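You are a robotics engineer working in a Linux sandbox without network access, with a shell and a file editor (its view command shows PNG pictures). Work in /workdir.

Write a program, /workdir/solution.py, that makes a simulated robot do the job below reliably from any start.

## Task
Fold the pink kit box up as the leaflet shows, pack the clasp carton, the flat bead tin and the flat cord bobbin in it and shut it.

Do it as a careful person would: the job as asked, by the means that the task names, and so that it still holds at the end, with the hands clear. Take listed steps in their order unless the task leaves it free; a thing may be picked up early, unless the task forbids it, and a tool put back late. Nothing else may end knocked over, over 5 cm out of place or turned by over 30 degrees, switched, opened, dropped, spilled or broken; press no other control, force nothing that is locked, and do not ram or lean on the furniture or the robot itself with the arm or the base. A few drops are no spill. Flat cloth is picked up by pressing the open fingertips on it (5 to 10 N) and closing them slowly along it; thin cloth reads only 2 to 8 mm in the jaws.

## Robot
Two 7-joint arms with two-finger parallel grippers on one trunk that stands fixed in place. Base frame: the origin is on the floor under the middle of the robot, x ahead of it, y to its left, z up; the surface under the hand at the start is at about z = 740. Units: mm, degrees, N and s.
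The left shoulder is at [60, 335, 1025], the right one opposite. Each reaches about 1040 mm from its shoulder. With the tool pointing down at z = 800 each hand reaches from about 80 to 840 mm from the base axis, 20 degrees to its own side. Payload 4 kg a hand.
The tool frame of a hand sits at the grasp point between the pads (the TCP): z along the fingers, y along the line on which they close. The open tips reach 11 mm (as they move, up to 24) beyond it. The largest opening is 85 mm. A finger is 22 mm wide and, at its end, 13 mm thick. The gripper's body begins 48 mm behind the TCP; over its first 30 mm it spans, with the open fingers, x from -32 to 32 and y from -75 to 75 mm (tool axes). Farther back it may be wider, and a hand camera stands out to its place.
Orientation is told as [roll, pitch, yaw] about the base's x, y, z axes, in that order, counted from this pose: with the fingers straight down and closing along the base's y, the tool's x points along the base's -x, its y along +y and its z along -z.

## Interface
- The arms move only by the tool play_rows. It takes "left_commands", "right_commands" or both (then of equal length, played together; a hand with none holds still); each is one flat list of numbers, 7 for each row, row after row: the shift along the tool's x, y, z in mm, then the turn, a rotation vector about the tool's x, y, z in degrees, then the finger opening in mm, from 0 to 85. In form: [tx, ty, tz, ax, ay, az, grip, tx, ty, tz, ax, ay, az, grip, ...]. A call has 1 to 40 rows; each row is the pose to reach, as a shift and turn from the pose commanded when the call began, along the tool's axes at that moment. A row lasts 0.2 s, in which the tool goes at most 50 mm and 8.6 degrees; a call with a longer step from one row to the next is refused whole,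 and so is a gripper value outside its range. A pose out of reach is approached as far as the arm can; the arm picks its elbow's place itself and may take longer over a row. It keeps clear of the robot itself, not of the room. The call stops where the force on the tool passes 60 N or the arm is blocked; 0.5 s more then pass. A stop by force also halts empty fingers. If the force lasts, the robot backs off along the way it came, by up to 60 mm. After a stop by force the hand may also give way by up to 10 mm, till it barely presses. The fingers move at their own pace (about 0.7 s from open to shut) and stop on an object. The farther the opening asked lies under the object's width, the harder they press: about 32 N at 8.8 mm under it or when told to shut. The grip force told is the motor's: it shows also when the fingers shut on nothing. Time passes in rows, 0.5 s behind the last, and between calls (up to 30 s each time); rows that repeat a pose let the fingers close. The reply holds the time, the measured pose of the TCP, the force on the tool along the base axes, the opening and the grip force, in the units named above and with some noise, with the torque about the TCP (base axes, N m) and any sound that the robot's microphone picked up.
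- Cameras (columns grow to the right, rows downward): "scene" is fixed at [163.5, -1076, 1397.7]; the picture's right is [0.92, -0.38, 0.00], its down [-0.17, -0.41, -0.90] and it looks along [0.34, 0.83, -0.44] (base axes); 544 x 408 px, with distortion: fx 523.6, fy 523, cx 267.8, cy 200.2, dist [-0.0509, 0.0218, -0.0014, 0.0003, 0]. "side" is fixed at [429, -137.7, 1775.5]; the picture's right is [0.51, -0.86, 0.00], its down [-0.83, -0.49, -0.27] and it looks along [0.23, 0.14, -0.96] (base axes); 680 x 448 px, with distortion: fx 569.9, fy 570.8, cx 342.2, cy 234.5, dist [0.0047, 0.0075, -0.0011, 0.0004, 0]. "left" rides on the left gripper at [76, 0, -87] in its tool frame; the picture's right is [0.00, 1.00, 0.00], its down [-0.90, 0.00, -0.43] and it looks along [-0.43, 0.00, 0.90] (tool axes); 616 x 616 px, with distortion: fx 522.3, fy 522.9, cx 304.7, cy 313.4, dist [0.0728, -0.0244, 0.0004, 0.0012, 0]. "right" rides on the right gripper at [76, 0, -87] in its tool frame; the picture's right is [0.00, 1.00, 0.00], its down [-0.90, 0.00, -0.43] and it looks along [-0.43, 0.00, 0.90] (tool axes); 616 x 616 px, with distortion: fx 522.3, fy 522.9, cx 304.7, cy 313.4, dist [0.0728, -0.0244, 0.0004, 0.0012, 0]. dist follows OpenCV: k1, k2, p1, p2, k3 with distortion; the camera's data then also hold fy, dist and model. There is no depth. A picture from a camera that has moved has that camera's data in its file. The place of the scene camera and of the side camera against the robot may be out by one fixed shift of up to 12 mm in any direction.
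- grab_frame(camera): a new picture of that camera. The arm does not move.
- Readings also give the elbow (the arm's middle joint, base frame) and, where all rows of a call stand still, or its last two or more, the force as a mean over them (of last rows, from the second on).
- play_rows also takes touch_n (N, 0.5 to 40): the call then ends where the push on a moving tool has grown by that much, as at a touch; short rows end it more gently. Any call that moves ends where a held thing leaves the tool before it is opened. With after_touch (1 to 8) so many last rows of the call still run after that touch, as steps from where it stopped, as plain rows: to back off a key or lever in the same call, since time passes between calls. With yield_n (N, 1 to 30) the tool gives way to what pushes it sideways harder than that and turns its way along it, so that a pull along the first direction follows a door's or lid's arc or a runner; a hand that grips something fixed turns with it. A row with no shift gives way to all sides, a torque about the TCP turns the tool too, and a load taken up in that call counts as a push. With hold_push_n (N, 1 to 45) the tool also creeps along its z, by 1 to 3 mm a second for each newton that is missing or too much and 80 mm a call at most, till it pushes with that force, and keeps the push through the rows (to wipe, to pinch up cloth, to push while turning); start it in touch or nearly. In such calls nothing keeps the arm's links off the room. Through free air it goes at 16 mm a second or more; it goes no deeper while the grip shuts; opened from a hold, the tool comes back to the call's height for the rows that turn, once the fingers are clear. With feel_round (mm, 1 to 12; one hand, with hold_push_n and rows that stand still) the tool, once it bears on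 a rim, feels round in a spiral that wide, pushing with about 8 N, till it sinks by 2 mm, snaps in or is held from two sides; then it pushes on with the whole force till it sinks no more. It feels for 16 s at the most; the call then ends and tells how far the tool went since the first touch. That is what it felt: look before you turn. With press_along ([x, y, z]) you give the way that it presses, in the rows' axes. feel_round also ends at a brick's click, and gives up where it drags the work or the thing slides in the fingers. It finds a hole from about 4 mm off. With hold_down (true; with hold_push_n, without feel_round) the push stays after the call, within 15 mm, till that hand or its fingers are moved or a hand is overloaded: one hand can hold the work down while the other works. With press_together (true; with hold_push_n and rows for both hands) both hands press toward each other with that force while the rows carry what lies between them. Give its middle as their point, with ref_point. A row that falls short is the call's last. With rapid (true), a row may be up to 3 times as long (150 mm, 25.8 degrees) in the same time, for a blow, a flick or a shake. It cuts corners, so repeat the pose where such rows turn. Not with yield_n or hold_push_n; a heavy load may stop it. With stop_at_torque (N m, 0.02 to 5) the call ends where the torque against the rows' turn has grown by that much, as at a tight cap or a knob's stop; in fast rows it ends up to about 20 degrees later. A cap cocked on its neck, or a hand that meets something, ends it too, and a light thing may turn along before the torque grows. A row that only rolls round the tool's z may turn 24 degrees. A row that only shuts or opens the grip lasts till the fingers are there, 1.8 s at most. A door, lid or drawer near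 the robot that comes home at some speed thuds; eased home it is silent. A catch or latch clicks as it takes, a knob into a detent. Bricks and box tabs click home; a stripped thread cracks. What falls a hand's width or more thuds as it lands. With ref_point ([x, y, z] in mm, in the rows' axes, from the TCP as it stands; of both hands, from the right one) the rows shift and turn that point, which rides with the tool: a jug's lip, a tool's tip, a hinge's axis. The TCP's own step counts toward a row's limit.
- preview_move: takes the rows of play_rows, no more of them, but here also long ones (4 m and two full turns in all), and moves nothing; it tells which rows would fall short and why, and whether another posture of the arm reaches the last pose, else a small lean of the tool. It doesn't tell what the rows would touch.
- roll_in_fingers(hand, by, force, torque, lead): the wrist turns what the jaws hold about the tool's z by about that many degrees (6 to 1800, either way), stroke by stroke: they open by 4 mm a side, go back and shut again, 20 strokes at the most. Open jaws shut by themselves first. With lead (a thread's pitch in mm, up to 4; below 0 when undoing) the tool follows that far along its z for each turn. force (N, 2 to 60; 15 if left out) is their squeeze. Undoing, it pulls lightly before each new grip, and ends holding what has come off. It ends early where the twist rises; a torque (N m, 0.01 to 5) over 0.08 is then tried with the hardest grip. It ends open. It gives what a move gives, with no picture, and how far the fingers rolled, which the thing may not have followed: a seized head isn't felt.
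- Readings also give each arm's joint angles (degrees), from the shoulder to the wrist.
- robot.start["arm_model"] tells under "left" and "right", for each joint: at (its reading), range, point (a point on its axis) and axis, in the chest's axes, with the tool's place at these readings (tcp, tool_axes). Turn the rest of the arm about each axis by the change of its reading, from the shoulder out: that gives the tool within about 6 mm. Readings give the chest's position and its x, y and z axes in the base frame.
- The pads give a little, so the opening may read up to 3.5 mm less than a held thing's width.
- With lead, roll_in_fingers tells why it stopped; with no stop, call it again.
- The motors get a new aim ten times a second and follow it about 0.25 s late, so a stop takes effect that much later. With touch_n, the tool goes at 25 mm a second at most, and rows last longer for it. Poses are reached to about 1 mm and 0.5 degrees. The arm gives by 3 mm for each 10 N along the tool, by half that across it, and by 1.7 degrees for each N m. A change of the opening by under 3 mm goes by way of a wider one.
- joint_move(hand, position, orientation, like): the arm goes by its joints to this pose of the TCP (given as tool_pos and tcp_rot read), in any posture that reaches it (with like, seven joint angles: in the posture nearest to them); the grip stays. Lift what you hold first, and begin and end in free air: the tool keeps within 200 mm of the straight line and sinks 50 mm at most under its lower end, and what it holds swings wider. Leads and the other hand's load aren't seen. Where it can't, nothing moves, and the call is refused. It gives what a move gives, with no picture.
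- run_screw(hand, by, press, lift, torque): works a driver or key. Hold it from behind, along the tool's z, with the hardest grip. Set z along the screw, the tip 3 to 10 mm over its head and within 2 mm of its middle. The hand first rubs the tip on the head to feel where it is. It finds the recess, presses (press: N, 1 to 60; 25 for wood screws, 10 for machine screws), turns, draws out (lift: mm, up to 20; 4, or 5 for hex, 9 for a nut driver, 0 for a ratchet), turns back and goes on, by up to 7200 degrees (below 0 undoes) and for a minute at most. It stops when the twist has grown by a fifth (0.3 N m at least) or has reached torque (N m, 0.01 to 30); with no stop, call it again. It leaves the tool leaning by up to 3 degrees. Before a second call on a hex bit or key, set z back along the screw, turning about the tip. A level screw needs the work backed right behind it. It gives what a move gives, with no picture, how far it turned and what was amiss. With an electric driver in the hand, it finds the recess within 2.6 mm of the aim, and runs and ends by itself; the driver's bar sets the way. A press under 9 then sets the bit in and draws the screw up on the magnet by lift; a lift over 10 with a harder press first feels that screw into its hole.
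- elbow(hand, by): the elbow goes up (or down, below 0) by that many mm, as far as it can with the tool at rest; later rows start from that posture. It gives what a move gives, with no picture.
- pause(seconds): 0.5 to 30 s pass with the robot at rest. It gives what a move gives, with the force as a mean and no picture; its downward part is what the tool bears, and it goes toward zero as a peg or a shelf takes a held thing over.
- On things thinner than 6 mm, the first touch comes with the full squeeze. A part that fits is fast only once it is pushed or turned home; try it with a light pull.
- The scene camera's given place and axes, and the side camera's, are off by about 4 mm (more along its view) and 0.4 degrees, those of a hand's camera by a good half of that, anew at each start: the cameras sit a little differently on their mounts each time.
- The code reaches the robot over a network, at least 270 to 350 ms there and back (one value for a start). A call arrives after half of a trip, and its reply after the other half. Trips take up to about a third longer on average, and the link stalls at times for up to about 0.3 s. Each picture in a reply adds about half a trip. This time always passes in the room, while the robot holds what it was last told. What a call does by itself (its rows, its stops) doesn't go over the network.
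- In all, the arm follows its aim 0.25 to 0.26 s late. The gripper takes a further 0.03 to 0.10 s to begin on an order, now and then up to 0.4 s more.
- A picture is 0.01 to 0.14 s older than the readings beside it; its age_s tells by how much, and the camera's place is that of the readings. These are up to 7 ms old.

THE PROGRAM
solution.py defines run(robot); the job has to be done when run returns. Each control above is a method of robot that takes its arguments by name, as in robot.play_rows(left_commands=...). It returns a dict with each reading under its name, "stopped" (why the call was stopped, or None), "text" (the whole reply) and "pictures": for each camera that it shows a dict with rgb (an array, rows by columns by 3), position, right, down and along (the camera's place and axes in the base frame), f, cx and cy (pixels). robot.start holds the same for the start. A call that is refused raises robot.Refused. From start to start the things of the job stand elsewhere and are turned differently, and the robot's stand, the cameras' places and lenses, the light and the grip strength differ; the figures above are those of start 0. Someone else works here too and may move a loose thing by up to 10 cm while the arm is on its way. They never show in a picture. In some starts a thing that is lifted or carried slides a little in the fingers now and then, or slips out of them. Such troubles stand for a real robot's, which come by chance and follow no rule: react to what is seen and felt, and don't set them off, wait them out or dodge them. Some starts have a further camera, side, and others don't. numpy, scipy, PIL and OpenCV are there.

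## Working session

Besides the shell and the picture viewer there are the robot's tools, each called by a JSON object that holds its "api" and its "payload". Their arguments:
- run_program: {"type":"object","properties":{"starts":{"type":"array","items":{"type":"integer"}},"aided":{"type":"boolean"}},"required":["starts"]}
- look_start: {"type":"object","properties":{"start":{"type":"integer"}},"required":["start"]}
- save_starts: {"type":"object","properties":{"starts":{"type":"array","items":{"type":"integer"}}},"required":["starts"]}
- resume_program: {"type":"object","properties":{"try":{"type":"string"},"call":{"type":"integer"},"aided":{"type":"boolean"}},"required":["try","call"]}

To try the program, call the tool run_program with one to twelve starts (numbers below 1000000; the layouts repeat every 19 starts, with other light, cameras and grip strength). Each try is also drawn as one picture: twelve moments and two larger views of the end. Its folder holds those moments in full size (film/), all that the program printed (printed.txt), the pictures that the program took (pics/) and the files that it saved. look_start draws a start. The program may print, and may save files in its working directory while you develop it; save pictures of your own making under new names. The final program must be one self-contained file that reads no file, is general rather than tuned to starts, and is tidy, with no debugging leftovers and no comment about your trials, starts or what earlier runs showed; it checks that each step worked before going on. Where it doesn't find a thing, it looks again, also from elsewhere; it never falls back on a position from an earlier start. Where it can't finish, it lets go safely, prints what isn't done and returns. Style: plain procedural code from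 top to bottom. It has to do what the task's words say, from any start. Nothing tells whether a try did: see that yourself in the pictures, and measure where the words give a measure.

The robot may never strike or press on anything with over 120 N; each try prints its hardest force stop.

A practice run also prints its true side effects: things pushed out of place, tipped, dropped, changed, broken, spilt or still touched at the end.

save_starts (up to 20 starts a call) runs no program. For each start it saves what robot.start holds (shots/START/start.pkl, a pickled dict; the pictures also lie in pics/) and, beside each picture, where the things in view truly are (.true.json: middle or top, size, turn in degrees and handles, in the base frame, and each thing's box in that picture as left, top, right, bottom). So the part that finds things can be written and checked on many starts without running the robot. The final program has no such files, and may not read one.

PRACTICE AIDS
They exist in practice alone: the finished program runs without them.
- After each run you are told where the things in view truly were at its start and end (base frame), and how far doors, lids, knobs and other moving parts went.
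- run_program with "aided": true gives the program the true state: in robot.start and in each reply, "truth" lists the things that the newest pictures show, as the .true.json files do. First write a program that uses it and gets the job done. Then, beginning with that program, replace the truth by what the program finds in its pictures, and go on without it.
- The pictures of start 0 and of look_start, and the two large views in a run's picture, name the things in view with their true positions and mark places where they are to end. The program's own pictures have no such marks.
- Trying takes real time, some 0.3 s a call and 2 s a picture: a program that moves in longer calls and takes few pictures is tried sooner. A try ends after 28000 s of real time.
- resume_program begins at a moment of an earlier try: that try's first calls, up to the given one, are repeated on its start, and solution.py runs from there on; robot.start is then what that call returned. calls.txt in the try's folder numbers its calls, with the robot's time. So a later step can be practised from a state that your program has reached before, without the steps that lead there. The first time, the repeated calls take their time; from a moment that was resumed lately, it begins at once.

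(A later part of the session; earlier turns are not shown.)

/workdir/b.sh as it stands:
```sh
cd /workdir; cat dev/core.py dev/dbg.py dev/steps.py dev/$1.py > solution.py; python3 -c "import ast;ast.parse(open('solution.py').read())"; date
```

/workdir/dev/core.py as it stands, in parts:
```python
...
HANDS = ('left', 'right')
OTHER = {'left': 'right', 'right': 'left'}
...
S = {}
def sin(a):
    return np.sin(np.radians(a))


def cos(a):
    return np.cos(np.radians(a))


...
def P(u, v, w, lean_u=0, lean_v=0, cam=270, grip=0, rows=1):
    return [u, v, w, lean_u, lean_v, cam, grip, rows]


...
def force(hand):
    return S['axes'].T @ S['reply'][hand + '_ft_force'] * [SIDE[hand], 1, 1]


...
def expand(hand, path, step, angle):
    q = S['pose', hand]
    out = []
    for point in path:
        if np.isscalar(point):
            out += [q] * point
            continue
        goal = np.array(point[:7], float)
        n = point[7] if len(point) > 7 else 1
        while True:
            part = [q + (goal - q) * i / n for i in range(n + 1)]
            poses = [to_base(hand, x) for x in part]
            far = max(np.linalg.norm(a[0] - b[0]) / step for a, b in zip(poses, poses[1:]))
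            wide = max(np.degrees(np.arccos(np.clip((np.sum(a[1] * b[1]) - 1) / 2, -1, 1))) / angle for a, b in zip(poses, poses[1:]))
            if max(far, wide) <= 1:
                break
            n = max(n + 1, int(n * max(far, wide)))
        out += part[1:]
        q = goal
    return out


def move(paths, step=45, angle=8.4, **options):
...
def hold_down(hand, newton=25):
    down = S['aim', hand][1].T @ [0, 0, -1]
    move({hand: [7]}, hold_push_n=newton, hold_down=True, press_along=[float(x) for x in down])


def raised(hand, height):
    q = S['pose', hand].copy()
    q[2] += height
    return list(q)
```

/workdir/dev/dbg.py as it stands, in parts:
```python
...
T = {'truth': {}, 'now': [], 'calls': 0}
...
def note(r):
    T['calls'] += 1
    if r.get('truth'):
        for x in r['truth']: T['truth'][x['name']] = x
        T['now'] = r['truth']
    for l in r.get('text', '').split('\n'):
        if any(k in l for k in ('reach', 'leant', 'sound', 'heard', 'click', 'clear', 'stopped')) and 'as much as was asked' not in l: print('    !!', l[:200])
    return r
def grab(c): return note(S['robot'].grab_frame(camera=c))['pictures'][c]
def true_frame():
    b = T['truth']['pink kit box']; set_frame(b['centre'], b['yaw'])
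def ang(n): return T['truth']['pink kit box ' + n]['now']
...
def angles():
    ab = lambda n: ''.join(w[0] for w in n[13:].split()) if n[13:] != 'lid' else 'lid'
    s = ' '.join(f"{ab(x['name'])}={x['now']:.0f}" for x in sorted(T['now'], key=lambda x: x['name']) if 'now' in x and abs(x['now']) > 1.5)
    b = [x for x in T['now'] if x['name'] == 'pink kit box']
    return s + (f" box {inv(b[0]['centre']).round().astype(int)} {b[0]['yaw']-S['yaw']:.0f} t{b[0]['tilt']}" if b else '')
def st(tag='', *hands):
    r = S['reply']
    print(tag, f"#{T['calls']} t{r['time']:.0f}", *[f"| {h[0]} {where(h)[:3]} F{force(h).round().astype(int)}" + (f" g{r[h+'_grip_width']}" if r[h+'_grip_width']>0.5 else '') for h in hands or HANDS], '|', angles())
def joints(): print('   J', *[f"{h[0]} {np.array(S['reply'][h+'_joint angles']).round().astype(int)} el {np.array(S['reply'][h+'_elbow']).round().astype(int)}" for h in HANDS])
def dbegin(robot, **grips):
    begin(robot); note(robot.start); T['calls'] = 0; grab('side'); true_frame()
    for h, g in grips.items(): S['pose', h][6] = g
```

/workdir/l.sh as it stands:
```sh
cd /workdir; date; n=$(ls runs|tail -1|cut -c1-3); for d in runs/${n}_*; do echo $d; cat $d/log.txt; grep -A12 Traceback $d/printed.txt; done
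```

View /workdir/pics/m.png

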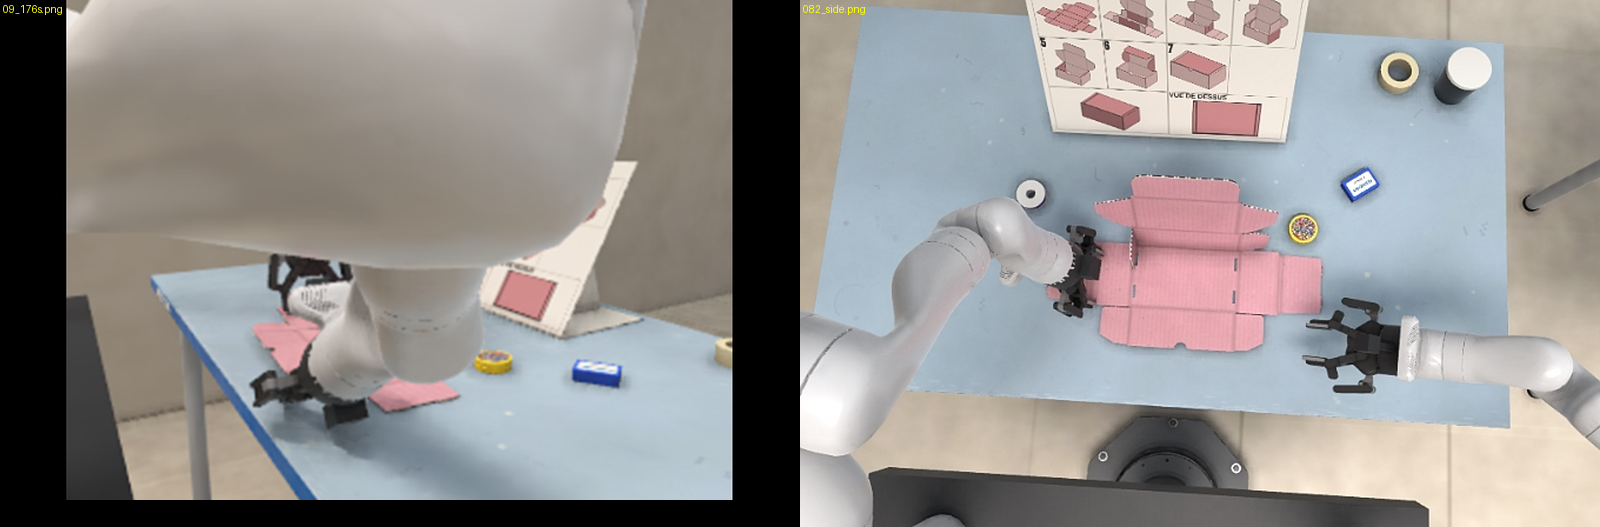

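```bash
cd /workdir; python3 - <<'E'
s=open('dev/core.py').read()
s=s.replace("""        out += part[1:]
        q = goal
""","""        grip = q[6]
        for x in part[1:]:
            if abs(x[6] - grip) >= 3.5 and abs(x[6] - goal[6]) >= 3.5 or x is part[-1]:
                grip = x[6]
            x[6] = grip
        out += part[1:]
        q = goal
""")
open('dev/core.py','w').write(s)
E
cat > dev/steps.py <<'E'


def hold(hand, pose, newton):
    over, near = list(pose), list(pose)
    over[2], near[2] = pose[2] + 85, pose[2] + 6
    move({hand: [over, near, 1]})
    hold_down(hand, newton)


def let_go(hand, height=95):
    move({hand: [raised(hand, 15), raised(hand, 32), 1, raised(hand, height)]})


def relocate():
    grab('side'); true_frame()


def front_edge(angle, push, drop=0, height=-1.0, rows=1):
    lean = np.interp(angle, [45, 100], [0, 35])
    r = 68.3 - push
    return P(42, -65 - r * cos(angle) - 1.5 * sin(angle), max(r * sin(angle) - drop, 0) + height, lean, 0, 270, rows=rows)


def on_front(angle, r=56):
    return P(50, -65 - r * cos(angle) - 1.5 * sin(angle), 6.1 + r * sin(angle) - 1.5 * cos(angle), 35, 0, 270)


def raise_front(hand):
    other = OTHER[hand]
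    move({hand: [P(150, -130, 150), front_edge(0, -7, height=40), front_edge(0, -7, height=5)], other: [P(120, 60, 150, 0, 0, 90, 85)]})
    hold(other, P(12, 40, 3, 0, 4, 90, 85), 40)
    st('F held')
    move({hand: [front_edge(0, -7, rows=2), 1, front_edge(0, 8, rows=4)] + [front_edge(a, 8) for a in range(3, 43, 3)]})
    st('F lift1')
    move({hand: [front_edge(30, 4), front_edge(20, -8), front_edge(0, -8, height=2), 1]})
    st('F down')
    move({hand: [front_edge(a, 4, 12, 2) for a in range(5, 46, 4)]})
    st('F 45')
    assert ang('front wall') > 30
    move({hand: [front_edge(a, 0, 12, 2) for a in range(50, 91, 5)] + [on_front(a) for a in range(95, 157, 6)] + [20]})
    st('F pressed')
    move({hand: [on_front(a) for a in range(145, 60, -15)] + [P(150, -130, 120, 20)]})
    let_go(other)
    relocate(); st('F done')


def wing_edge(angle, push, height=-1.0, rows=1):
    slant = np.degrees(np.arctan(0.376 * cos(angle)))
    r = 160 - push * 1.07
    return P(102 + 11 * sin(slant), 54 + 11 * cos(slant) + r * cos(angle), r * sin(angle) + height, 0, 0, 270 - slant, rows=rows)


def under_lid(angle, u=66):
    w = 1.5 + 195 * sin(angle) - 21 * cos(min(angle, 90)) + 8 * sin(max(angle - 90, 0))
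    return P(u, 54 + 195 * cos(angle) + 9 * sin(angle), max(11, w), 60, -6 * max(cos(angle), 0), 180)


def on_back(angle, r=58, u=0, lean=0):
    return P(u, 61.5 + r * cos(angle) + 1.5 * sin(angle), 1.5 + r * sin(angle) - 1.5 * cos(angle) + 11 * sin(lean), lean, 0, 180)


FLAP = P(172, 0, 3, 15, 0, 0, 80)


def raise_back(hand):
    other = OTHER[hand]
    move({hand: [P(250, 0, 100, 10, 0, 260), wing_edge(0, -7, 60), wing_edge(0, -7, 5)], other: [P(20, 0, 100, 0, -10, 270, 85)]})
    hold(other, P(0, -12, 3, 0, -12, 270, 85), 25)
    st('held')
    move({hand: [wing_edge(0, -7, rows=2), 1, wing_edge(0, 5, rows=4), 1] + [wing_edge(a, 5) for a in range(2, 47, 2)]})
    st('lift1')
    move({hand: [wing_edge(a, 5) for a in (38, 30, 22)] + [wing_edge(16, -10), P(120, 256, 45, 20, -6, 200), under_lid(0, 110), 1, under_lid(0, 70), 1]}, step=20)
    st('under', hand)
    assert ang('back wall') > 6
    move({hand: [under_lid(a) for a in range(5, 101, 5)]})
    st('100', hand)
    move({hand: [under_lid(a) for a in range(96, 25, -10)]})
    let_go(other)
    move({other: [P(172, -40, 100, 10, 0, 200, 80)]})
    relocate()
    hold(other, FLAP, 35)
    st('flap')
    slide = [on_back(128, 160, 40, 30), on_back(128, 120, 20, 10), on_back(128)]
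    move({hand: [under_lid(a) for a in range(30, 131, 10)] + slide + [on_back(a) for a in range(135, 156, 4)] + [25]})
    st('pressed')
    move({hand: [on_back(140), on_back(125), on_back(120, 120, 20, 10), on_back(115, 160, 40, 30)] + [under_lid(a) for a in range(110, 60, -10)] + [under_lid(70, 130), P(220, 60, 200, 30, 0, 200)]})
    relocate(); st('B done')


def at_ear(end, a, b, w, lean, grip, rows=1):
    return P(90 + a, end * (57 - b + grip / 2), w, lean, 0, 180, grip, rows)


def fold_ear(hand, end):
    move({hand: [at_ear(end, 120, -34, 70, 50, 45), at_ear(end, 70, -34, 25, 58, 45), at_ear(end, 40, -34, 16, 58, 45)]})
    move({hand: [at_ear(end, 42, -4, 16, 58, 45, 4), at_ear(end, 38, 16, 16, 58, 45, 3), at_ear(end, 20, 28, 16, 58, 45, 3)]})
    st('ear 1', hand)
    move({hand: [at_ear(end, 45, 2, 24, 62, 45, 2), at_ear(end, 48, 2, 39, 74, 45), at_ear(end, 24, 24, 39, 74, 45, 3), at_ear(end, 5, 27, 39, 74, 45, 2), at_ear(end, -20, 25, 39, 74, 45, 3), 1]})
    move({hand: [at_ear(end, -28, 11, 39, 74, 13, 4), 12]})
    st('ear 4', hand)
    move({hand: [at_ear(end, -20, 25, 39, 74, 45, 3), at_ear(end, 20, 27, 39, 74, 45, 3), at_ear(end, 100, 20, 60, 60, 45), 1]})
    relocate(); st('ear done', hand)


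def flap_end(angle, push, height=-1.0, rows=1):
    r = 69.3 - push
    return P(173.7 + r * cos(angle), 0, r * sin(angle) + height, 0, 0, 270, rows=rows)


def inner_finger(u, w, lean, grip=0, rows=1):
    half = grip / 2 + 4
    return P(u + half * cos(lean), -5, w - half * sin(lean), lean, 0, 270, grip, rows)


def raise_side(hand):
    other = OTHER[hand]
    move({hand: [P(260, -20, 110), flap_end(0, -7, 40), flap_end(0, -7, 5)], other: [P(120, -30, 130, 0, 0, 270, 60)]})
    hold(other, P(0, -5, 3, 0, 0, 270, 60), 35)
    st('S held')
    move({hand: [flap_end(0, -7, rows=2), 1, flap_end(0, 8, rows=4)] + [flap_end(a, 8) for a in range(3, 49, 3)]})
    st('S lift1', hand)
    move({hand: [flap_end(36, 4), flap_end(24, -8), inner_finger(246, 8, 25), 1]})
    st('S down', hand)
    spiral = lambda a: inner_finger(96 + np.interp(a, [2, 20, 45, 70], [138, 126, 116, 110]) * cos(a) + 3 * sin(a), 1.5 + np.interp(a, [2, 20, 45, 70], [138, 126, 116, 110]) * sin(a), 25)
    move({hand: [spiral(a) for a in range(2, 30, 2)]})
    st('S 30', hand)
    move({hand: [spiral(a) for a in range(30, 62, 4)]})
    st('S 60', hand)
    move({hand: [spiral(a) for a in range(62, 100, 4)] + [12]})
    st('S 98', hand)
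    move({hand: [spiral(a) for a in range(90, 40, -10)] + [P(240, -10, 100, 20), 1]})
    let_go(other, 150)
    relocate(); st('S done')


def both(path, **options):
    return move({hand: path for hand in HANDS}, **options)


def roll_sides():
    both([inner_finger(215, 160, 20, 60), inner_finger(215, 95, 20, 60)])
    relocate(); st('R start')
    both([inner_finger(180, 100, 20, 60), inner_finger(140, 116, 20, 60), inner_finger(99, 120, 20, 60)], step=10)
    st('R up')
    both([inner_finger(90 - 49 * sin(a) + 4 * cos(a), 72 + 49 * cos(a) + 3 * sin(a), 20 - a / 12, 60) for a in range(0, 91, 10)], step=10)
    st('R flat')
    for part in ((10, 20, 30, 40), (50, 60, 70), (80, 90)):
        path = []
        for a in part:
            lean = np.interp(a, [0, 50], [12, 0])
            u, w = 86.5 - 47 * cos(a) - 1.5 * sin(a) - 4, 71 - 47 * sin(a) + 1.5 * cos(a)
            outer = np.interp(a, [0, 30], [101, 95.5])
            path.append(inner_finger(u, w, lean, (outer - u - 4) / cos(lean), 2))
        both(path + [1])
        st('R %d' % a)
    both([P(90, -5, 25, 0, 0, 270, 3), 6])
    st('R pinch')
    both([P(90, -5, 25, 0, 0, 270, 35), 3, P(90, -5, 110, 0, 0, 270, 35), P(200, -40, 150, 0, 0, 270, 35)])
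    relocate(); st('R done')
E
cat > dev/e8.py <<'E'


def run(robot):
    dbegin(robot)
    raise_front('left')
    raise_back('left')
    move({'left': [P(200, -130, 120, 20, 0, 220, 45)]})
    fold_ear('left', -1)
    fold_ear('left', 1)
    let_go('right')
    move({'left': [P(250, 0, 120, 15, 0, 90, 80)], 'right': [P(250, -60, 120, 30, 0, 150, 45)]})
    relocate()
    hold('left', FLAP, 35)
    fold_ear('right', -1)
    fold_ear('right', 1)
    let_go('left')
    move({'right': [P(250, -40, 150, 0, 0, 250)], 'left': [P(220, -40, 150, 0, 0, 250, 60)]})
    relocate(); st('ears done')
    grab('scene')
    raise_side('right')
    move({'left': [P(240, -20, 160)], 'right': [P(240, -20, 160)]})
    raise_side('left')
    move({'left': [P(240, -20, 160)], 'right': [P(240, -20, 160)]})
    roll_sides()
    grab('scene')
E
sh b.sh e8
```

```text
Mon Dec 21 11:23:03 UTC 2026
```

{"api": "run_program", "payload": {"starts": [18,16], "aided": true}}

```text
start 18: the program ran to its end; ended at 286 s after 101 calls; force stops 0; side effects: none; picture: runs/027_start18/film.png
truly, at the start (base frame, mm): pink kit box middle [464.0, -50.0, 741.0], turned -88.0 degrees; clasp carton middle [706.0, -337.0, 748.0], turned 125.0 degrees; pink kit box inside top [468.0, -49.0, 743.0], turned -88.0 degrees; flat bead tin middle [619.0, -238.0, 748.0], turned -6.0 degrees; flat cord bobbin middle [652.0, 243.0, 748.0], turned 74.0 degrees; pink kit box left inner wall middle [455.0, 153.0, 741.0], turned to 0.0 degrees (shut 90.0, open 0.0); pink kit box left wall top middle [457.0, 116.0, 741.0], turned to 0.0 degrees (shut 90.0, open 0.0); pink kit box left outer wall middle [458.0, 78.0, 741.0], turned to -0.0 degrees (shut 90.0, open 0.0); pink kit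 box left back ear middle [546.0, 68.0, 741.0], turned to 0.0 degrees (shut 90.0, open 0.0); pink kit box left lid wing middle [634.0, 65.0, 741.0], turned to 0.0 degrees (shut 90.0, open 0.0); pink kit box left front ear middle [372.0, 60.0, 741.0], turned to -0.0 degrees (shut 90.0, open 0.0); pink kit box right inner wall middle [472.0, -253.0, 741.0], turned to 0.0 degrees (shut 90.0, open 0.0); pink kit box right wall top middle [471.0, -215.0, 741.0], turned to 0.0 degrees (shut 90.0, open 0.0); pink kit box right outer wall middle [469.0, -178.0, 741.0], turned to -0.0 degrees (shut 90.0, open 0.0); pink kit box back wall middle [552.0, -46.0, 741.0], turned to -0.0 degrees (shut 90.0, open 0.0); pink kit box right front ear middle [381.0, -167.0, 741.0], turned to -0.0 degrees (shut 90.0, open 0.0)
truly, at the end (base frame, mm): pink kit box middle [469.0, -132.0, 741.0], turned -88.0 degrees; clasp carton middle [706.0, -337.0, 748.0], turned 125.0 degrees; pink kit box inside top [473.0, -132.0, 743.0], turned -88.0 degrees; flat bead tin middle [619.0, -238.0, 748.0], turned -6.0 degrees; flat cord bobbin middle [652.0, 243.0, 748.0], turned 74.0 degrees; pink kit box right lid wing middle [553.0, -236.0, 860.0], turned to 0.0 degrees (shut 90.0, open 0.0); pink kit box right front ear middle [434.0, -223.0, 779.0], turned to 91.0 degrees (shut 90.0, open 0.0); pink kit box right back ear middle [510.0, -220.0, 779.0], turned to 90.2 degrees (shut 90.0, open 0.0); pink kit box left inner wall middle [462.0, 42.0, 811.0], turned to 27.2 degrees (shut 90.0, open 0.0); pink kit box lid middle [549.0, -129.0, 860.0], turned to 0.0 degrees (shut 90.0, open 0.0); pink kit box right outer wall middle [474.0, -260.0, 742.0], turned to 0.1 degrees (shut 90.0, open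 0.0); pink kit box tuck flap middle [567.0, -128.0, 941.0], turned to 1.0 degrees (shut 90.0, open 0.0); pink kit box front wall middle [407.0, -134.0, 775.0], turned to 76.3 degrees (shut 90.0, open 0.0); pink kit box right wall top middle [475.0, -298.0, 742.0], turned to -0.9 degrees (shut 90.0, open 0.0); pink kit box left wall top middle [463.0, 23.0, 779.0], turned to 3.5 degrees (shut 90.0, open 0.0); pink kit box right inner wall middle [477.0, -335.0, 742.0], turned to 0.8 degrees (shut 90.0, open 0.0)
truly, parts that move: pink kit box left inner wall turns from 90 (shut) to 0 (open) degrees: 0 at the start, -0.1 to 54.6 on the way, 27.2 at the end; pink kit box left wall top turns from 90 (shut) to 0 (open) degrees: 0 at the start, -1.2 to 15.8 on the way, 3.5 at the end; pink kit box left outer wall turns from 90 (shut) to 0 (open) degrees: -0 at the start, -0.1 to 80.9 on the way, 19 at the end; pink kit box left back ear turns from 90 (shut) to 0 (open) degrees: 0 at the start, -24.1 to 161.8 on the way, 90.9 at the end; pink kit box left lid wing turns from 90 (shut) to 0 (open) degrees: 0 at the start, 0 to 8.8 on the way, 1.1 at the end; pink kit box left front ear turns from 90 (shut) to 0 (open) degrees: -0 at the start, -25.9 to 161.4 on the way, 90.4 at the end; pink kit box right inner wall turns from 90 (shut) to 0 (open) degrees: 0 at the start, 0 to 1.3 on the way, 0.8 at the end; pink kit box right wall top turns from 90 (shut) to 0 (open) degrees: 0 at the start, -1.2 to 0 on the way, -0.9 at the end

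start 16: the program crashed; ended at 18 s after 7 calls; force stops 1, the hardest at 60 N; side effects: kit mailer is still touched; kit mailer front is still touched; picture: runs/027_start16/film.png
truly, at the start (base frame, mm): pink kit box middle [500.0, -37.0, 741.0], turned -99.0 degrees; clasp carton middle [594.0, -298.0, 748.0], turned 12.0 degrees; pink kit box inside top [504.0, -38.0, 743.0], turned -99.0 degrees; flat bead tin middle [768.0, -211.0, 748.0], turned 147.0 degrees; flat cord bobbin middle [697.0, 232.0, 748.0], turned -42.0 degrees; pink kit box left inner wall middle [531.0, 164.0, 741.0], turned to 0.0 degrees (shut 90.0, open 0.0); pink kit box left wall top middle [525.0, 127.0, 741.0], turned to 0.0 degrees (shut 90.0, open 0.0); pink kit box left outer wall middle [519.0, 89.0, 741.0], turned to -0.0 degrees (shut 90.0, open 0.0); pink kit box left front ear middle [431.0, 89.0, 741.0], turned to -0.0 degrees (shut 90.0, open 0.0); pink kit box left back ear middle [603.0, 62.0, 741.0], turned to 0.0 degrees (shut 90.0, open 0.0); pink kit box right wall top middle [475.0, -201.0, 741.0], turned to 0.0 degrees (shut 90.0, open 0.0); pink kit box right front ear middle [397.0, -137.0, 741.0], turned to -0.0 degrees (shut 90.0, open 0.0); pink kit box right outer wall middle [480.0, -164.0, 741.0], turned to -0.0 degrees (shut 90.0, open 0.0); pink kit box right inner wall middle [469.0, -238.0, 741.0], turned to 0.0 degrees (shut 90.0, open 0.0); pink kit box left lid wing middle [689.0, 43.0, 741.0], turned to 0.0 degrees (shut 90.0, open 0.0); pink kit box right back ear middle [569.0, -163.0, 741.0], turned to 0.0 degrees (shut 90.0, open 0.0)
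truly, at the end (base frame, mm): pink kit box middle [514.0, -38.0, 748.0], turned -100.0 degrees; clasp carton middle [594.0, -298.0, 748.0], turned 12.0 degrees; pink kit box inside top [518.0, -39.0, 749.0], turned -100.0 degrees; flat bead tin middle [768.0, -211.0, 748.0], turned 147.0 degrees; flat cord bobbin middle [697.0, 232.0, 748.0], turned -42.0 degrees; pink kit box back wall middle [601.0, -54.0, 742.0], turned to 6.4 degrees (shut 90.0, open 0.0); pink kit box front wall middle [429.0, -23.0, 764.0], turned to 10.6 degrees (shut 90.0, open 0.0); pink kit box left front ear middle [450.0, 89.0, 764.0], turned to -0.0 degrees (shut 90.0, open 0.0); pink kit box right back ear middle [579.0, -166.0, 742.0], turned to 0.1 degrees (shut 90.0, open 0.0); pink kit box right outer wall middle [492.0, -164.0, 748.0], turned to 0.2 degrees (shut 90.0, open 0.0); pink kit box left back ear middle [620.0, 58.0, 742.0], turned to 0.2 degrees (shut 90.0, open 0.0); pink kit box left outer wall middle [537.0, 88.0, 748.0], turned to 0.1 degrees (shut 90.0, open 0.0); pink kit box lid middle [686.0, -69.0, 742.0], turned to 0.1 degrees (shut 90.0, open 0.0); pink kit box right wall top middle [485.0, -202.0, 748.0], turned to -0.0 degrees (shut 90.0, open 0.0); pink kit box right lid wing middle [667.0, -175.0, 742.0], turned to 0.0 degrees (shut 90.0, open 0.0); pink kit box left wall top middle [543.0, 125.0, 748.0], turned to -0.1 degrees (shut 90.0, open 0.0)
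truly, parts that move: pink kit box left inner wall turns from 90 (shut) to 0 (open) degrees: 0 at the start, 0 to 0 on the way, 0 at the end; pink kit box left wall top turns from 90 (shut) to 0 (open) degrees: 0 at the start, -0.1 to 0 on the way, -0.1 at the end; pink kit box left outer wall turns from 90 (shut) to 0 (open) degrees: -0 at the start, -0 to 0.2 on the way, 0.1 at the end; pink kit box left front ear turns from 90 (shut) to 0 (open) degrees: -0 at the start, -0 to -0 on the way, -0 at the end; pink kit box left back ear turns from 90 (shut) to 0 (open) degrees: 0 at the start, 0 to 0.2 on the way, 0.2 at the end; pink kit box right wall top turns from 90 (shut) to 0 (open) degrees: 0 at the start, 0 to 0 on the way, -0 at the end; pink kit box right front ear turns from 90 (shut) to 0 (open) degrees: -0 at the start, -0 to -0 on the way, -0 at the end; pink kit box right outer wall turns from 90 (shut) to 0 (open) degrees: -0 at the start, -0 to 0.2 on the way, 0.2 at the end
Traceback (most recent call last):
  File "solution.py", line 350, in run
    raise_front('left')
    ~~~~~~~~~~~^^^^^^^^
  File "solution.py", line 225, in raise_front
    assert ang('front wall') > 30
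           ^^^^^^^^^^^^^^^^^^^^^^
AssertionError
```

```bash
sh /workdir/l.sh
```

```text
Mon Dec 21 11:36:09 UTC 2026
runs/027_start16
F held #4 t10 | l [  40.4 -141.     5.5] F[-1  0  0] | r [11.  40.9  2.1] F[ 10 -10  40] g86.0 |  box [0 0 2] 0 t0
    !! stopped in row 8 (right hand): the force on the tool passed its limit at 60 N (the readings are from after the stop); the commanded pose is now the measured one
F lift1 #5 t13 | l [  42.2 -131.3   -0. ] F[ 0 -1  0] | r [10.  42.8  2.9] F[2 0 4] g85.8 |  box [-2  4  2] 0 t0
F down #6 t14 | l [  41.  -141.9    1.2] F[0 0 0] | r [ 9.9 42.8  2.9] F[1 0 4] g85.8 |  box [-2  4  2] 0 t0
F 45 #7 t18 | l [  42.5 -115.6   34.2] F[ 1 -7 -1] | r [ 9.8 47.1  5.6] F[2 4 5] g85.8 | bw=6 fw=11 box [-1 14  8] -1 t7
Traceback (most recent call last):
  File "solution.py", line 350, in run
    raise_front('left')
    ~~~~~~~~~~~^^^^^^^^
  File "solution.py", line 225, in raise_front
    assert ang('front wall') > 30
           ^^^^^^^^^^^^^^^^^^^^^^
AssertionError
runs/027_start18
F held #4 t11 | l [  42.6 -139.7    3.1] F[1 0 0] | r [10.4 40.1  2. ] F[  6 -13  40] g86.2 |  box [-1  0  2] 0 t0
F lift1 #5 t16 | l [  44.9 -117.9   37.8] F[ 2 -9  1] | r [ 8.6 44.9  1.7] F[ 3 -4 38] g86.6 | fw=32 box [-3  5  2] 0 t0
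F down #6 t18 | l [  42.1 -141.7    1.5] F[0 0 0] | r [ 8.5 45.   1.7] F[ 4 -4 39] g86.6 | fw=11 box [-3  5  2] 0 t0
F 45 #7 t21 | l [  42.3 -116.8   35.9] F[  0 -10   1] | r [ 8.5 45.3  1.7] F[ 3 -4 38] g86.6 | fw=34 box [-3  6  2] 0 t0
F pressed #8 t30 | l [ 49.7 -14.3  35.6] F[ 2 -4  8] | r [ 8.7 45.9  1.6] F[ 3 -3 39] g86.6 | fw=146 lfe=-26 rfe=-26 box [-3  6  1] 0 t0
    !! stopped in row 4 (right hand): the held thing left the tool; the commanded pose is now the measured one
F done #12 t36 | l [ 147.7 -131.2  118.9] F[0 0 0] | r [11.4 36.7 98.4] F[-1  0  0] g85.4 | fw=83 lfe=-10 rfe=-10 box [0 0 2] 0 t0
held #15 t46 | l [105.6 234.9   3.7] F[0 0 0] | r [  1.7 -10.5   4.3] F[ 5 -5 26] g85.8 | fw=83 lfe=-10 rfe=-10 box [0 0 1] 0 t0
lift1 #16 t53 | l [107.6 177.9 110.7] F[2 6 3] | r [  1.1 -11.2   4. ] F[ 4 -5 24] g85.8 | bw=34 fw=83 lfe=-10 llw=9 lid=15 rfe=-10 box [0 0 1] 0 t0
under #17 t59 | l [ 71.  250.6  10.2] F[2 2 1] | bw=10 fw=83 lfe=-10 rfe=-10 box [0 0 1] 0 t0
100 #18 t64 | l [ 66.2  32.1 194.4] F[0 0 0] | bw=95 fw=83 lfe=-10 lid=8 rfe=-10 box [-1  0  1] 0 t0
flap #24 t80 | l [ 66.7 234.1  65.5] F[-1  0  0] | r [172.7  -0.4   3.9] F[-1 -4 36] g86.5 | rfe=-10 box [0 0 2] 0 t0
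pressed #26 t92 | l [-1.1 13.8 33.5] F[2 2 9] | r [172.9  -0.4   4.2] F[-1 -4 34] g85.7 | bw=147 fw=83 lbe=-24 lid=2 rbe=-24 rfe=-10 box [0 0 1] 0 t0
B done #28 t98 | l [220.8  60.5 199. ] F[0 0 0] | r [172.9  -0.4   4.2] F[ 0 -4 34] g85.7 | bw=84 fw=83 lbe=-9 rbe=-9 rfe=-10 box [0 0 2] 0 t0
ear 1 #31 t106 | l [109.4 -50.4  14.6] F[ 2 -1 -1] g44.8 | fw=90 lbe=-9 lfe=70 rbe=-9 rfe=-10 box [0 0 2] 0 t0
ear 4 #33 t113 | l [ 62.3 -50.7  38. ] F[1 0 0] g12.9 | fw=88 lbe=-9 lfe=161 rbe=-9 rfe=-10 box [0 0 2] 0 t0
ear done #35 t116 | l [189.9 -58.3  59.1] F[0 0 0] g45.6 | lbe=-9 lfe=91 rbe=-9 rfe=-10 box [0 0 2] 0 t0
ear 1 #37 t122 | l [109.5  53.2  14.1] F[1 0 0] g45.6 | lbe=69 lfe=91 rbe=-9 rfe=-10 box [0 0 2] 0 t0
ear 4 #39 t129 | l [62.4 54.6 37.5] F[1 0 0] g13.7 | bw=84 lbe=162 lfe=91 rbe=-9 rfe=-10 box [0 0 2] 0 t0
ear done #41 t132 | l [190.3  61.1  59.4] F[1 0 0] g45.4 | lbe=91 rbe=-9 rfe=-10 box [0 0 2] 0 t0
    !! stopped in row 4 (right hand): the held thing left the tool; the commanded pose is now the measured one
ear 1 #49 t154 | r [109.8 -52.   15.8] F[1 0 1] g45.4 | fw=88 lbe=91 lfe=91 rbe=-9 rfe=68 box [0 1 2] 0 t0
ear 4 #51 t162 | r [ 61.2 -52.3  39. ] F[0 0 0] g12.7 | fw=85 lbe=91 lfe=91 rbe=-9 rfe=162 box [0 1 2] 0 t0
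ear done #53 t165 | r [191.8 -60.6  58.9] F[0 0 0] g44.8 | lbe=91 lfe=91 rbe=-9 rfe=91 box [0 0 2] 0 t0
ear 1 #55 t170 | r [109.3  51.9  15. ] F[1 0 0] g44.5 | lbe=91 lfe=91 rbe=69 rfe=91 box [0 0 2] 0 t0
ear 4 #57 t178 | r [61.1 52.7 39. ] F[1 0 0] g13.8 | bw=86 lbe=91 lfe=91 rbe=161 rfe=91 box [0 0 2] 0 t0
ear done #59 t180 | r [189.   58.8  60.6] F[0 0 0] g45.3 | lbe=91 lfe=91 rbe=90 box [0 0 2] 0 t0
    !! stopped in row 4 (left hand): the held thing left the tool; the commanded pose is now the measured one
ears done #63 t191 | l [220.5 -39.9 149.3] F[1 0 0] g60.5 | r [248.3 -39.3 151. ] F[0 1 0] | lbe=91 lfe=91 rfe=91 box [0 0 2] 0 t0
S held #67 t199 | l [-1.6 -6.1  1.7] F[ 8 -7 35] g63.7 | r [249.    0.5   7.5] F[0 1 0] | bw=78 fw=76 lbe=91 lfe=91 rbe=90 rfe=91 box [0 0 1] 0 t0
S lift1 #68 t205 | r [213.3  -1.6  45.8] F[0 1 1] | bw=78 fw=76 lbe=91 lfe=91 rbe=90 rfe=91 box [0 0 1] 0 t0
S down #69 t207 | r [247.9  -5.7   8.2] F[1 1 0] | bw=78 fw=76 lbe=91 lfe=91 rbe=90 rfe=91 box [0 0 1] 0 t0
S 30 #70 t211 | r [207.7  -6.1  58.3] F[0 0 0] | bw=78 fw=76 lbe=91 lfe=91 rbe=90 rfe=91 box [0 0 1] 0 t0
S 60 #71 t213 | r [161.1  -5.4  97.1] F[ 0 -1  0] | bw=78 fw=76 lbe=91 lfe=91 rbe=90 rfe=91 box [0 1 1] 0 t0
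S 98 #72 t219 | r [ 86.3  -6.9 110.5] F[0 0 0] | bw=78 fw=76 lbe=91 lfe=91 rbe=90 rfe=91 box [0 1 1] 0 t0
    !! stopped in row 4 (left hand): the held thing left the tool; the commanded pose is now the measured one
S done #76 t224 | l [ -2.9  -9.8 150.6] F[0 0 0] g60.4 | r [238.  -10.5  99.9] F[0 0 0] | bw=78 fw=76 lbe=91 lfe=91 rbe=90 rfe=91 box [0 0 1] 0 t0
S held #80 t235 | l [251.4   1.2   5.5] F[0 0 0] | r [-2.5 -4.1  1.8] F[ 4 -7 36] g63.8 | bw=78 fw=76 lbe=91 lfe=91 rbe=90 rfe=91 box [0 0 1] 0 t0
S lift1 #81 t240 | l [222.6  -0.5  49.2] F[12 -2 11] | bw=78 fw=76 lbe=91 lfe=91 liw=42 lwt=6 rbe=90 rfe=91 box [0 0 1] 0 t0
S down #82 t243 | l [248.9  -5.6   7. ] F[0 0 0] | bw=78 fw=76 lbe=91 lfe=91 liw=17 rbe=90 rfe=91 box [0 0 1] 0 t0
S 30 #83 t246 | l [209.9  -4.6  58.9] F[1 0 0] | bw=78 fw=76 lbe=91 lfe=91 liw=32 low=14 lwt=9 rbe=90 rfe=91 box [0 0 1] 0 t0
S 60 #84 t249 | l [161.3  -4.9  96.6] F[2 0 0] | bw=78 fw=76 lbe=91 lfe=91 liw=39 low=39 lwt=12 rbe=90 rfe=91 box [0 0 1] 0 t0
S 98 #85 t255 | l [ 86.7  -4.2 109.9] F[1 0 1] | bw=78 fw=76 lbe=91 lfe=91 liw=35 low=81 lwt=10 rbe=90 rfe=91 box [0 0 1] 0 t0
    !! stopped in row 4 (right hand): the held thing left the tool; the commanded pose is now the measured one
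S done #89 t260 | l [239.8  -9.1  99.8] F[0 1 0] | r [ -2.9  -5.7 150.8] F[0 1 0] g60.2 | bw=78 fw=76 lbe=91 lfe=91 liw=19 low=41 rfe=91 box [0 0 1] 0 t0
R start #92 t266 | l [247.   -5.6  83.9] F[-1 -1  1] g60.3 | r [247.2  -4.6  83.7] F[0 0 0] g60.3 | lbe=91 lfe=91 liw=19 low=41 rfe=91 box [0 0 1] 0 t0
R up #93 t270 | l [131.4  -6.2 110. ] F[0 0 1] g60.3 | r [130.1  -3.4 108.7] F[0 1 0] g60.3 | bw=78 fw=76 liw=20 low=53 lwt=2 rbe=90 rfe=91 box [62  4  1] 3 t0
R flat #94 t273 | l [74.4 -5.6 68.6] F[0 0 0] g60.3 | r [74.1 -4.6 67.1] F[-1  0  0] g60.3 | bw=78 fw=76 lbe=91 lfe=90 liw=19 low=42 rbe=90 rfe=91 box [70  5  1] 3 t0
R 40 #95 t275 | l [72.8 -5.5 41.7] F[0 0 1] g46.5 | r [72.1 -4.7 40. ] F[0 1 1] g46.2 | bw=78 fw=76 lbe=91 lfe=90 liw=21 low=40 lwt=2 rbe=90 rfe=91 box [91  6  1] 4 t0
R 70 #96 t278 | l [82.7 -6.1 28.5] F[0 0 1] g25.5 | r [82.2 -5.3 27. ] F[0 0 0] g26.9 | bw=78 fw=76 lbe=91 lfe=90 liw=40 low=23 lwt=13 rbe=90 rfe=91 box [86  2  2] 2 t0
R 90 #97 t280 | l [90.2 -5.8 24.8] F[-1  0  1] g10.9 | r [89.3 -5.2 22.9] F[0 0 0] g10.4 | bw=77 fw=76 lbe=91 lfe=90 liw=52 low=19 lwt=14 rbe=90 rfe=91 box [75 -3  1] 0 t0
R pinch #98 t282 | l [91.2 -5.2 25.8] F[ 1 -1  3] g5.2 | r [89.1 -4.6 25.5] F[0 0 1] g2.3 | bw=77 fw=76 lbe=91 lfe=90 liw=55 low=19 lwt=16 rbe=90 rfe=91 box [72 -3  2] 0 t0
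R done #100 t285 | l [286.  -35.9 151.6] F[1 0 0] g35.5 | r [115.3 -35.6 150.9] F[0 0 0] g35.6 | fw=76 liw=27 lwt=4 rbe=90 rfe=91 box [0 0 1] 0 t0
```

```bash
cd /workdir; python3 - <<'E'
s=open('dev/steps.py').read()
s=s.replace("hold(other, P(12, 40, 3, 0, 4, 90, 85), 40)","hold(other, P(12, 40, 3, 0, 4, 90, 85), 30)")
s=s.replace("hold(other, P(0, -5, 3, 0, 0, 270, 60), 35)","hold(other, P(0, -5, 3, 0, 0, 270, 60), 30)")
s=s.replace("hold(other, FLAP, 35)","hold(other, FLAP, 30)")
s=s.replace("""    move({hand: [front_edge(0, -7, rows=2), 1, front_edge(0, 8, rows=4)] + [front_edge(a, 8) for a in range(3, 43, 3)]})
    st('F lift1')
""","""    lift_edge(hand, front_edge, 9, 42, 3)
""")
s=s.replace("""    move({hand: [wing_edge(0, -7, rows=2), 1, wing_edge(0, 5, rows=4), 1] + [wing_edge(a, 5) for a in range(2, 47, 2)]})
    st('lift1')
""","""    lift_edge(hand, wing_edge, 5, 46, 2)
""")
s=s.replace("""    move({hand: [flap_end(0, -7, rows=2), 1, flap_end(0, 8, rows=4)] + [flap_end(a, 8) for a in range(3, 49, 3)]})
    st('S lift1', hand)
""","""    lift_edge(hand, flap_end, 8, 48, 3)
""")
s=s.replace("""def front_edge(""","""def lift_edge(hand, edge, push, top, stride):
    for attempt in range(3):
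        low = -2.0 - attempt
        move({hand: [edge(0, -7, height=low, rows=2), 2]})
        st('  tip', hand)
        move({hand: [edge(0, push, height=low, rows=4), 1]})
        st('  push', hand)
        move({hand: [edge(a, push, height=low if a < 7 else -1) for a in range(stride, top + 1, stride)]})
        st('lift1')
        if np.linalg.norm(force(hand)) > 3.5:
            return
        move({hand: [edge(top, -15), edge(0, -15, height=40), edge(0, -7, height=5)]})
    assert False


def front_edge(""",1)
s=s.replace("at_ear(end, 5, 27, 39, 74, 45, 2), at_ear(end, -20, 25, 39, 74, 45, 3), 1]})","at_ear(end, 5, 27, 39, 74, 45, 2), at_ear(end, -6, 27, 39, 74, 45, 2), at_ear(end, -8, 27, 39, 74, 30), 1, at_ear(end, -24, 24, 39, 74, 26, 3)]})\n    st('ear 3', hand)")
s=s.replace("move({hand: [at_ear(end, -20, 25, 39, 74, 45, 3), at_ear(end, 20, 27, 39, 74, 45, 3), at_ear(end, 100, 20, 60, 60, 45), 1]})\n    relocate(); st('ear done', hand)","move({hand: [at_ear(end, -22, 26, 39, 74, 29, 3), at_ear(end, 10, 27, 39, 74, 29, 3), at_ear(end, 100, 20, 60, 60, 45), 1]})\n    st('ear done', hand); relocate()")
s+='''

def at_wing(a, b, grip, rows=1):
    return P(82 + a, 65 - b + grip / 2, 122, 75, 0, 180, grip, rows)


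def fold_wing(hand):
    other = OTHER[hand]
    move({hand: [P(240, 0, 170, 40, 0, 200, 45), at_wing(110, -32, 45), at_wing(48, -32, 45)], other: [P(120, -60, 170, 0, 0, 270, 60), P(0, -20, 120, 0, 0, 270, 60)]})
    hold(other, P(0, -20, 3, 0, 0, 270, 60), 25)
    move({hand: [at_wing(48, 0, 45), at_wing(40, 24, 45), at_wing(22, 38, 45)]}, step=8)
    st('wing 1')
    move({hand: [at_wing(3, 38, 45), at_wing(-6, 37, 45), at_wing(-8, 37, 40), at_wing(-26, 30, 32), 12]}, step=8)
    st('wing 2', hand)
    move({hand: [at_wing(-10, 37, 40, 2), at_wing(25, 37, 40, 3), at_wing(110, 20, 45), P(260, 0, 170, 30, 0, 220, 45)]})
    st('wing done', hand)
    let_go(other, 120)
    move({other: [P(120, -70, 170, 0, 0, 270, 60), P(250, -50, 170, 0, 0, 270, 60)]})
    relocate()


def at_tuck(angle, grip, u=62, rows=1):
    return P(u, 66 - 36 * sin(angle), 174.5 + 36 * cos(angle), 90, 0, 180 + angle, grip, rows)


def crease_tuck(hand):
    other = OTHER[hand]
    move({hand: [P(240, 40, 210, 50, 0, 180, 60), at_tuck(0, 60, 170), at_tuck(0, 60), 1], other: [P(100, -70, 170, 0, -10, 270, 60)]})
    hold(other, P(0, -60, 69.5, 0, -10, 270, 60), 15)
    joints()
    move({hand: [at_tuck(0, 0, rows=4), 2]})
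    st('tuck grip')
    for angles in (range(5, 31, 5), range(35, 61, 5), range(65, 101, 5)):
        move({hand: [at_tuck(a, 0) for a in angles] + [1]})
        st('tuck %d' % angles[-1], hand)
    move({hand: [12] + [at_tuck(a, 0) for a in range(92, 55, -8)] + [at_tuck(56, 25), 2, at_tuck(56, 25, 170), P(240, 30, 260, 40, 0, 200, 44)]})
    st('tuck rest', hand)


def astride(v, w, grip, rows=1):
    return P(0, v - grip / 2, w, 0, 0, 180, grip, rows)


def on_lid(angle, s, grip):
    return astride(60 - (105 - s) * sin(angle) + 1.5 * cos(angle), 70.5 + (105 - s) * cos(angle) + 1.5 * sin(angle), grip)


def shut_lid(hand):
    other = OTHER[hand]
    let_go(other, 60)
    move({other: [P(200, -70, 140, 20, 0, 270, 20), P(200, -40, 140, 35, 0, 180, 20)]})
    relocate()
    move({hand: [P(150, 40, 280, 0, 0, 180, 44), astride(70, 260, 44), astride(70, 225, 44)]})
    move({hand: [astride(70, 175, 44), astride(67, 157, 44)]}, step=6)
    st('tuck down', hand)
    move({hand: [astride(66, 142, 32), astride(66, 132, 14), astride(66, 132, 6), 20]}, step=4)
    st('tuck pinch', hand)
    move({hand: [astride(66, 142, 32, 2), astride(66, 157, 44, 2), 2]})
    st('tuck open', hand)
    hold(other, P(99, -33, 72.5, 35, 0, 180, 20), 15)
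    S['mark'] = 1
    st('held')
    for part in ((0, 5, 10, 15, 20, 25), (30, 35, 40, 45, 50), (53, 56, 59, 62), (65, 68, 71, 74)):
        move({hand: [on_lid(a, np.interp(a, [0, 20, 56, 74], [18, 27, 45, 52]), np.interp(a, [0, 20, 56, 74], [44, 44, 48, 56])) for a in part] + [1]}, step=6)
        st('lid %d' % part[-1], hand)
    move({hand: [on_lid(76, 50, 70), 1] + [on_lid(a, 46, 70) for a in range(78, 95, 2)] + [25]})
    st('lid shut', hand)
    move({hand: [raised(hand, 10), raised(hand, 20), raised(hand, 40), raised(hand, 60), 3]}, step=5)
    st('lid free', hand)
    let_go(other, 60)
    move({hand: [raised(hand, 60), P(250, 0, 200, 0, 0, 180, 70)], other: [P(250, -30, 200, 0, 0, 180, 20)]})
    relocate(); st('end')
'''
open('dev/steps.py','w').write(s)
s=open('dev/e8.py').read()
s=s.replace("FLAP, 35","FLAP, 30")
s+='''    fold_wing('left')
    fold_wing('right')
    crease_tuck('right')
    shut_lid('right')
    grab('scene')
'''
open('dev/e8.py','w').write(s)
s=open('dev/dbg.py').read()
s=s.replace("""    s = ' '.join(f"{ab(x['name'])}={x['now']:.0f}" for x in sorted(T['now'], key=lambda x: x['name']) if 'now' in x and abs(x['now']) > 1.5)
""","""    cur = {ab(x['name']): x['now'] for x in T['now'] if 'now' in x}
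    old = T.setdefault('shown', {})
    s = ' '.join(f"{k}={v:.0f}" for k, v in sorted(cur.items()) if abs(v - old.get(k, 0)) > 1.5)
    old.update({k: v for k, v in cur.items() if abs(v - old.get(k, 0)) > 1.5})
""")
s=s.replace("and 'as much as was asked' not in l","and 'as much as was asked' not in l and 'left the tool' not in l")
open('dev/dbg.py','w').write(s)
E
sed -i "s/    relocate(); st('R done')/    st('R out'); relocate(); st('R done'); assert min(T['truth'].get('pink kit box %s outer wall' % h, {'now': 90})['now'] for h in HANDS) > 80/" dev/steps.py
sh b.sh e8
```

```text
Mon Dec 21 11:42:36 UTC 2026
```

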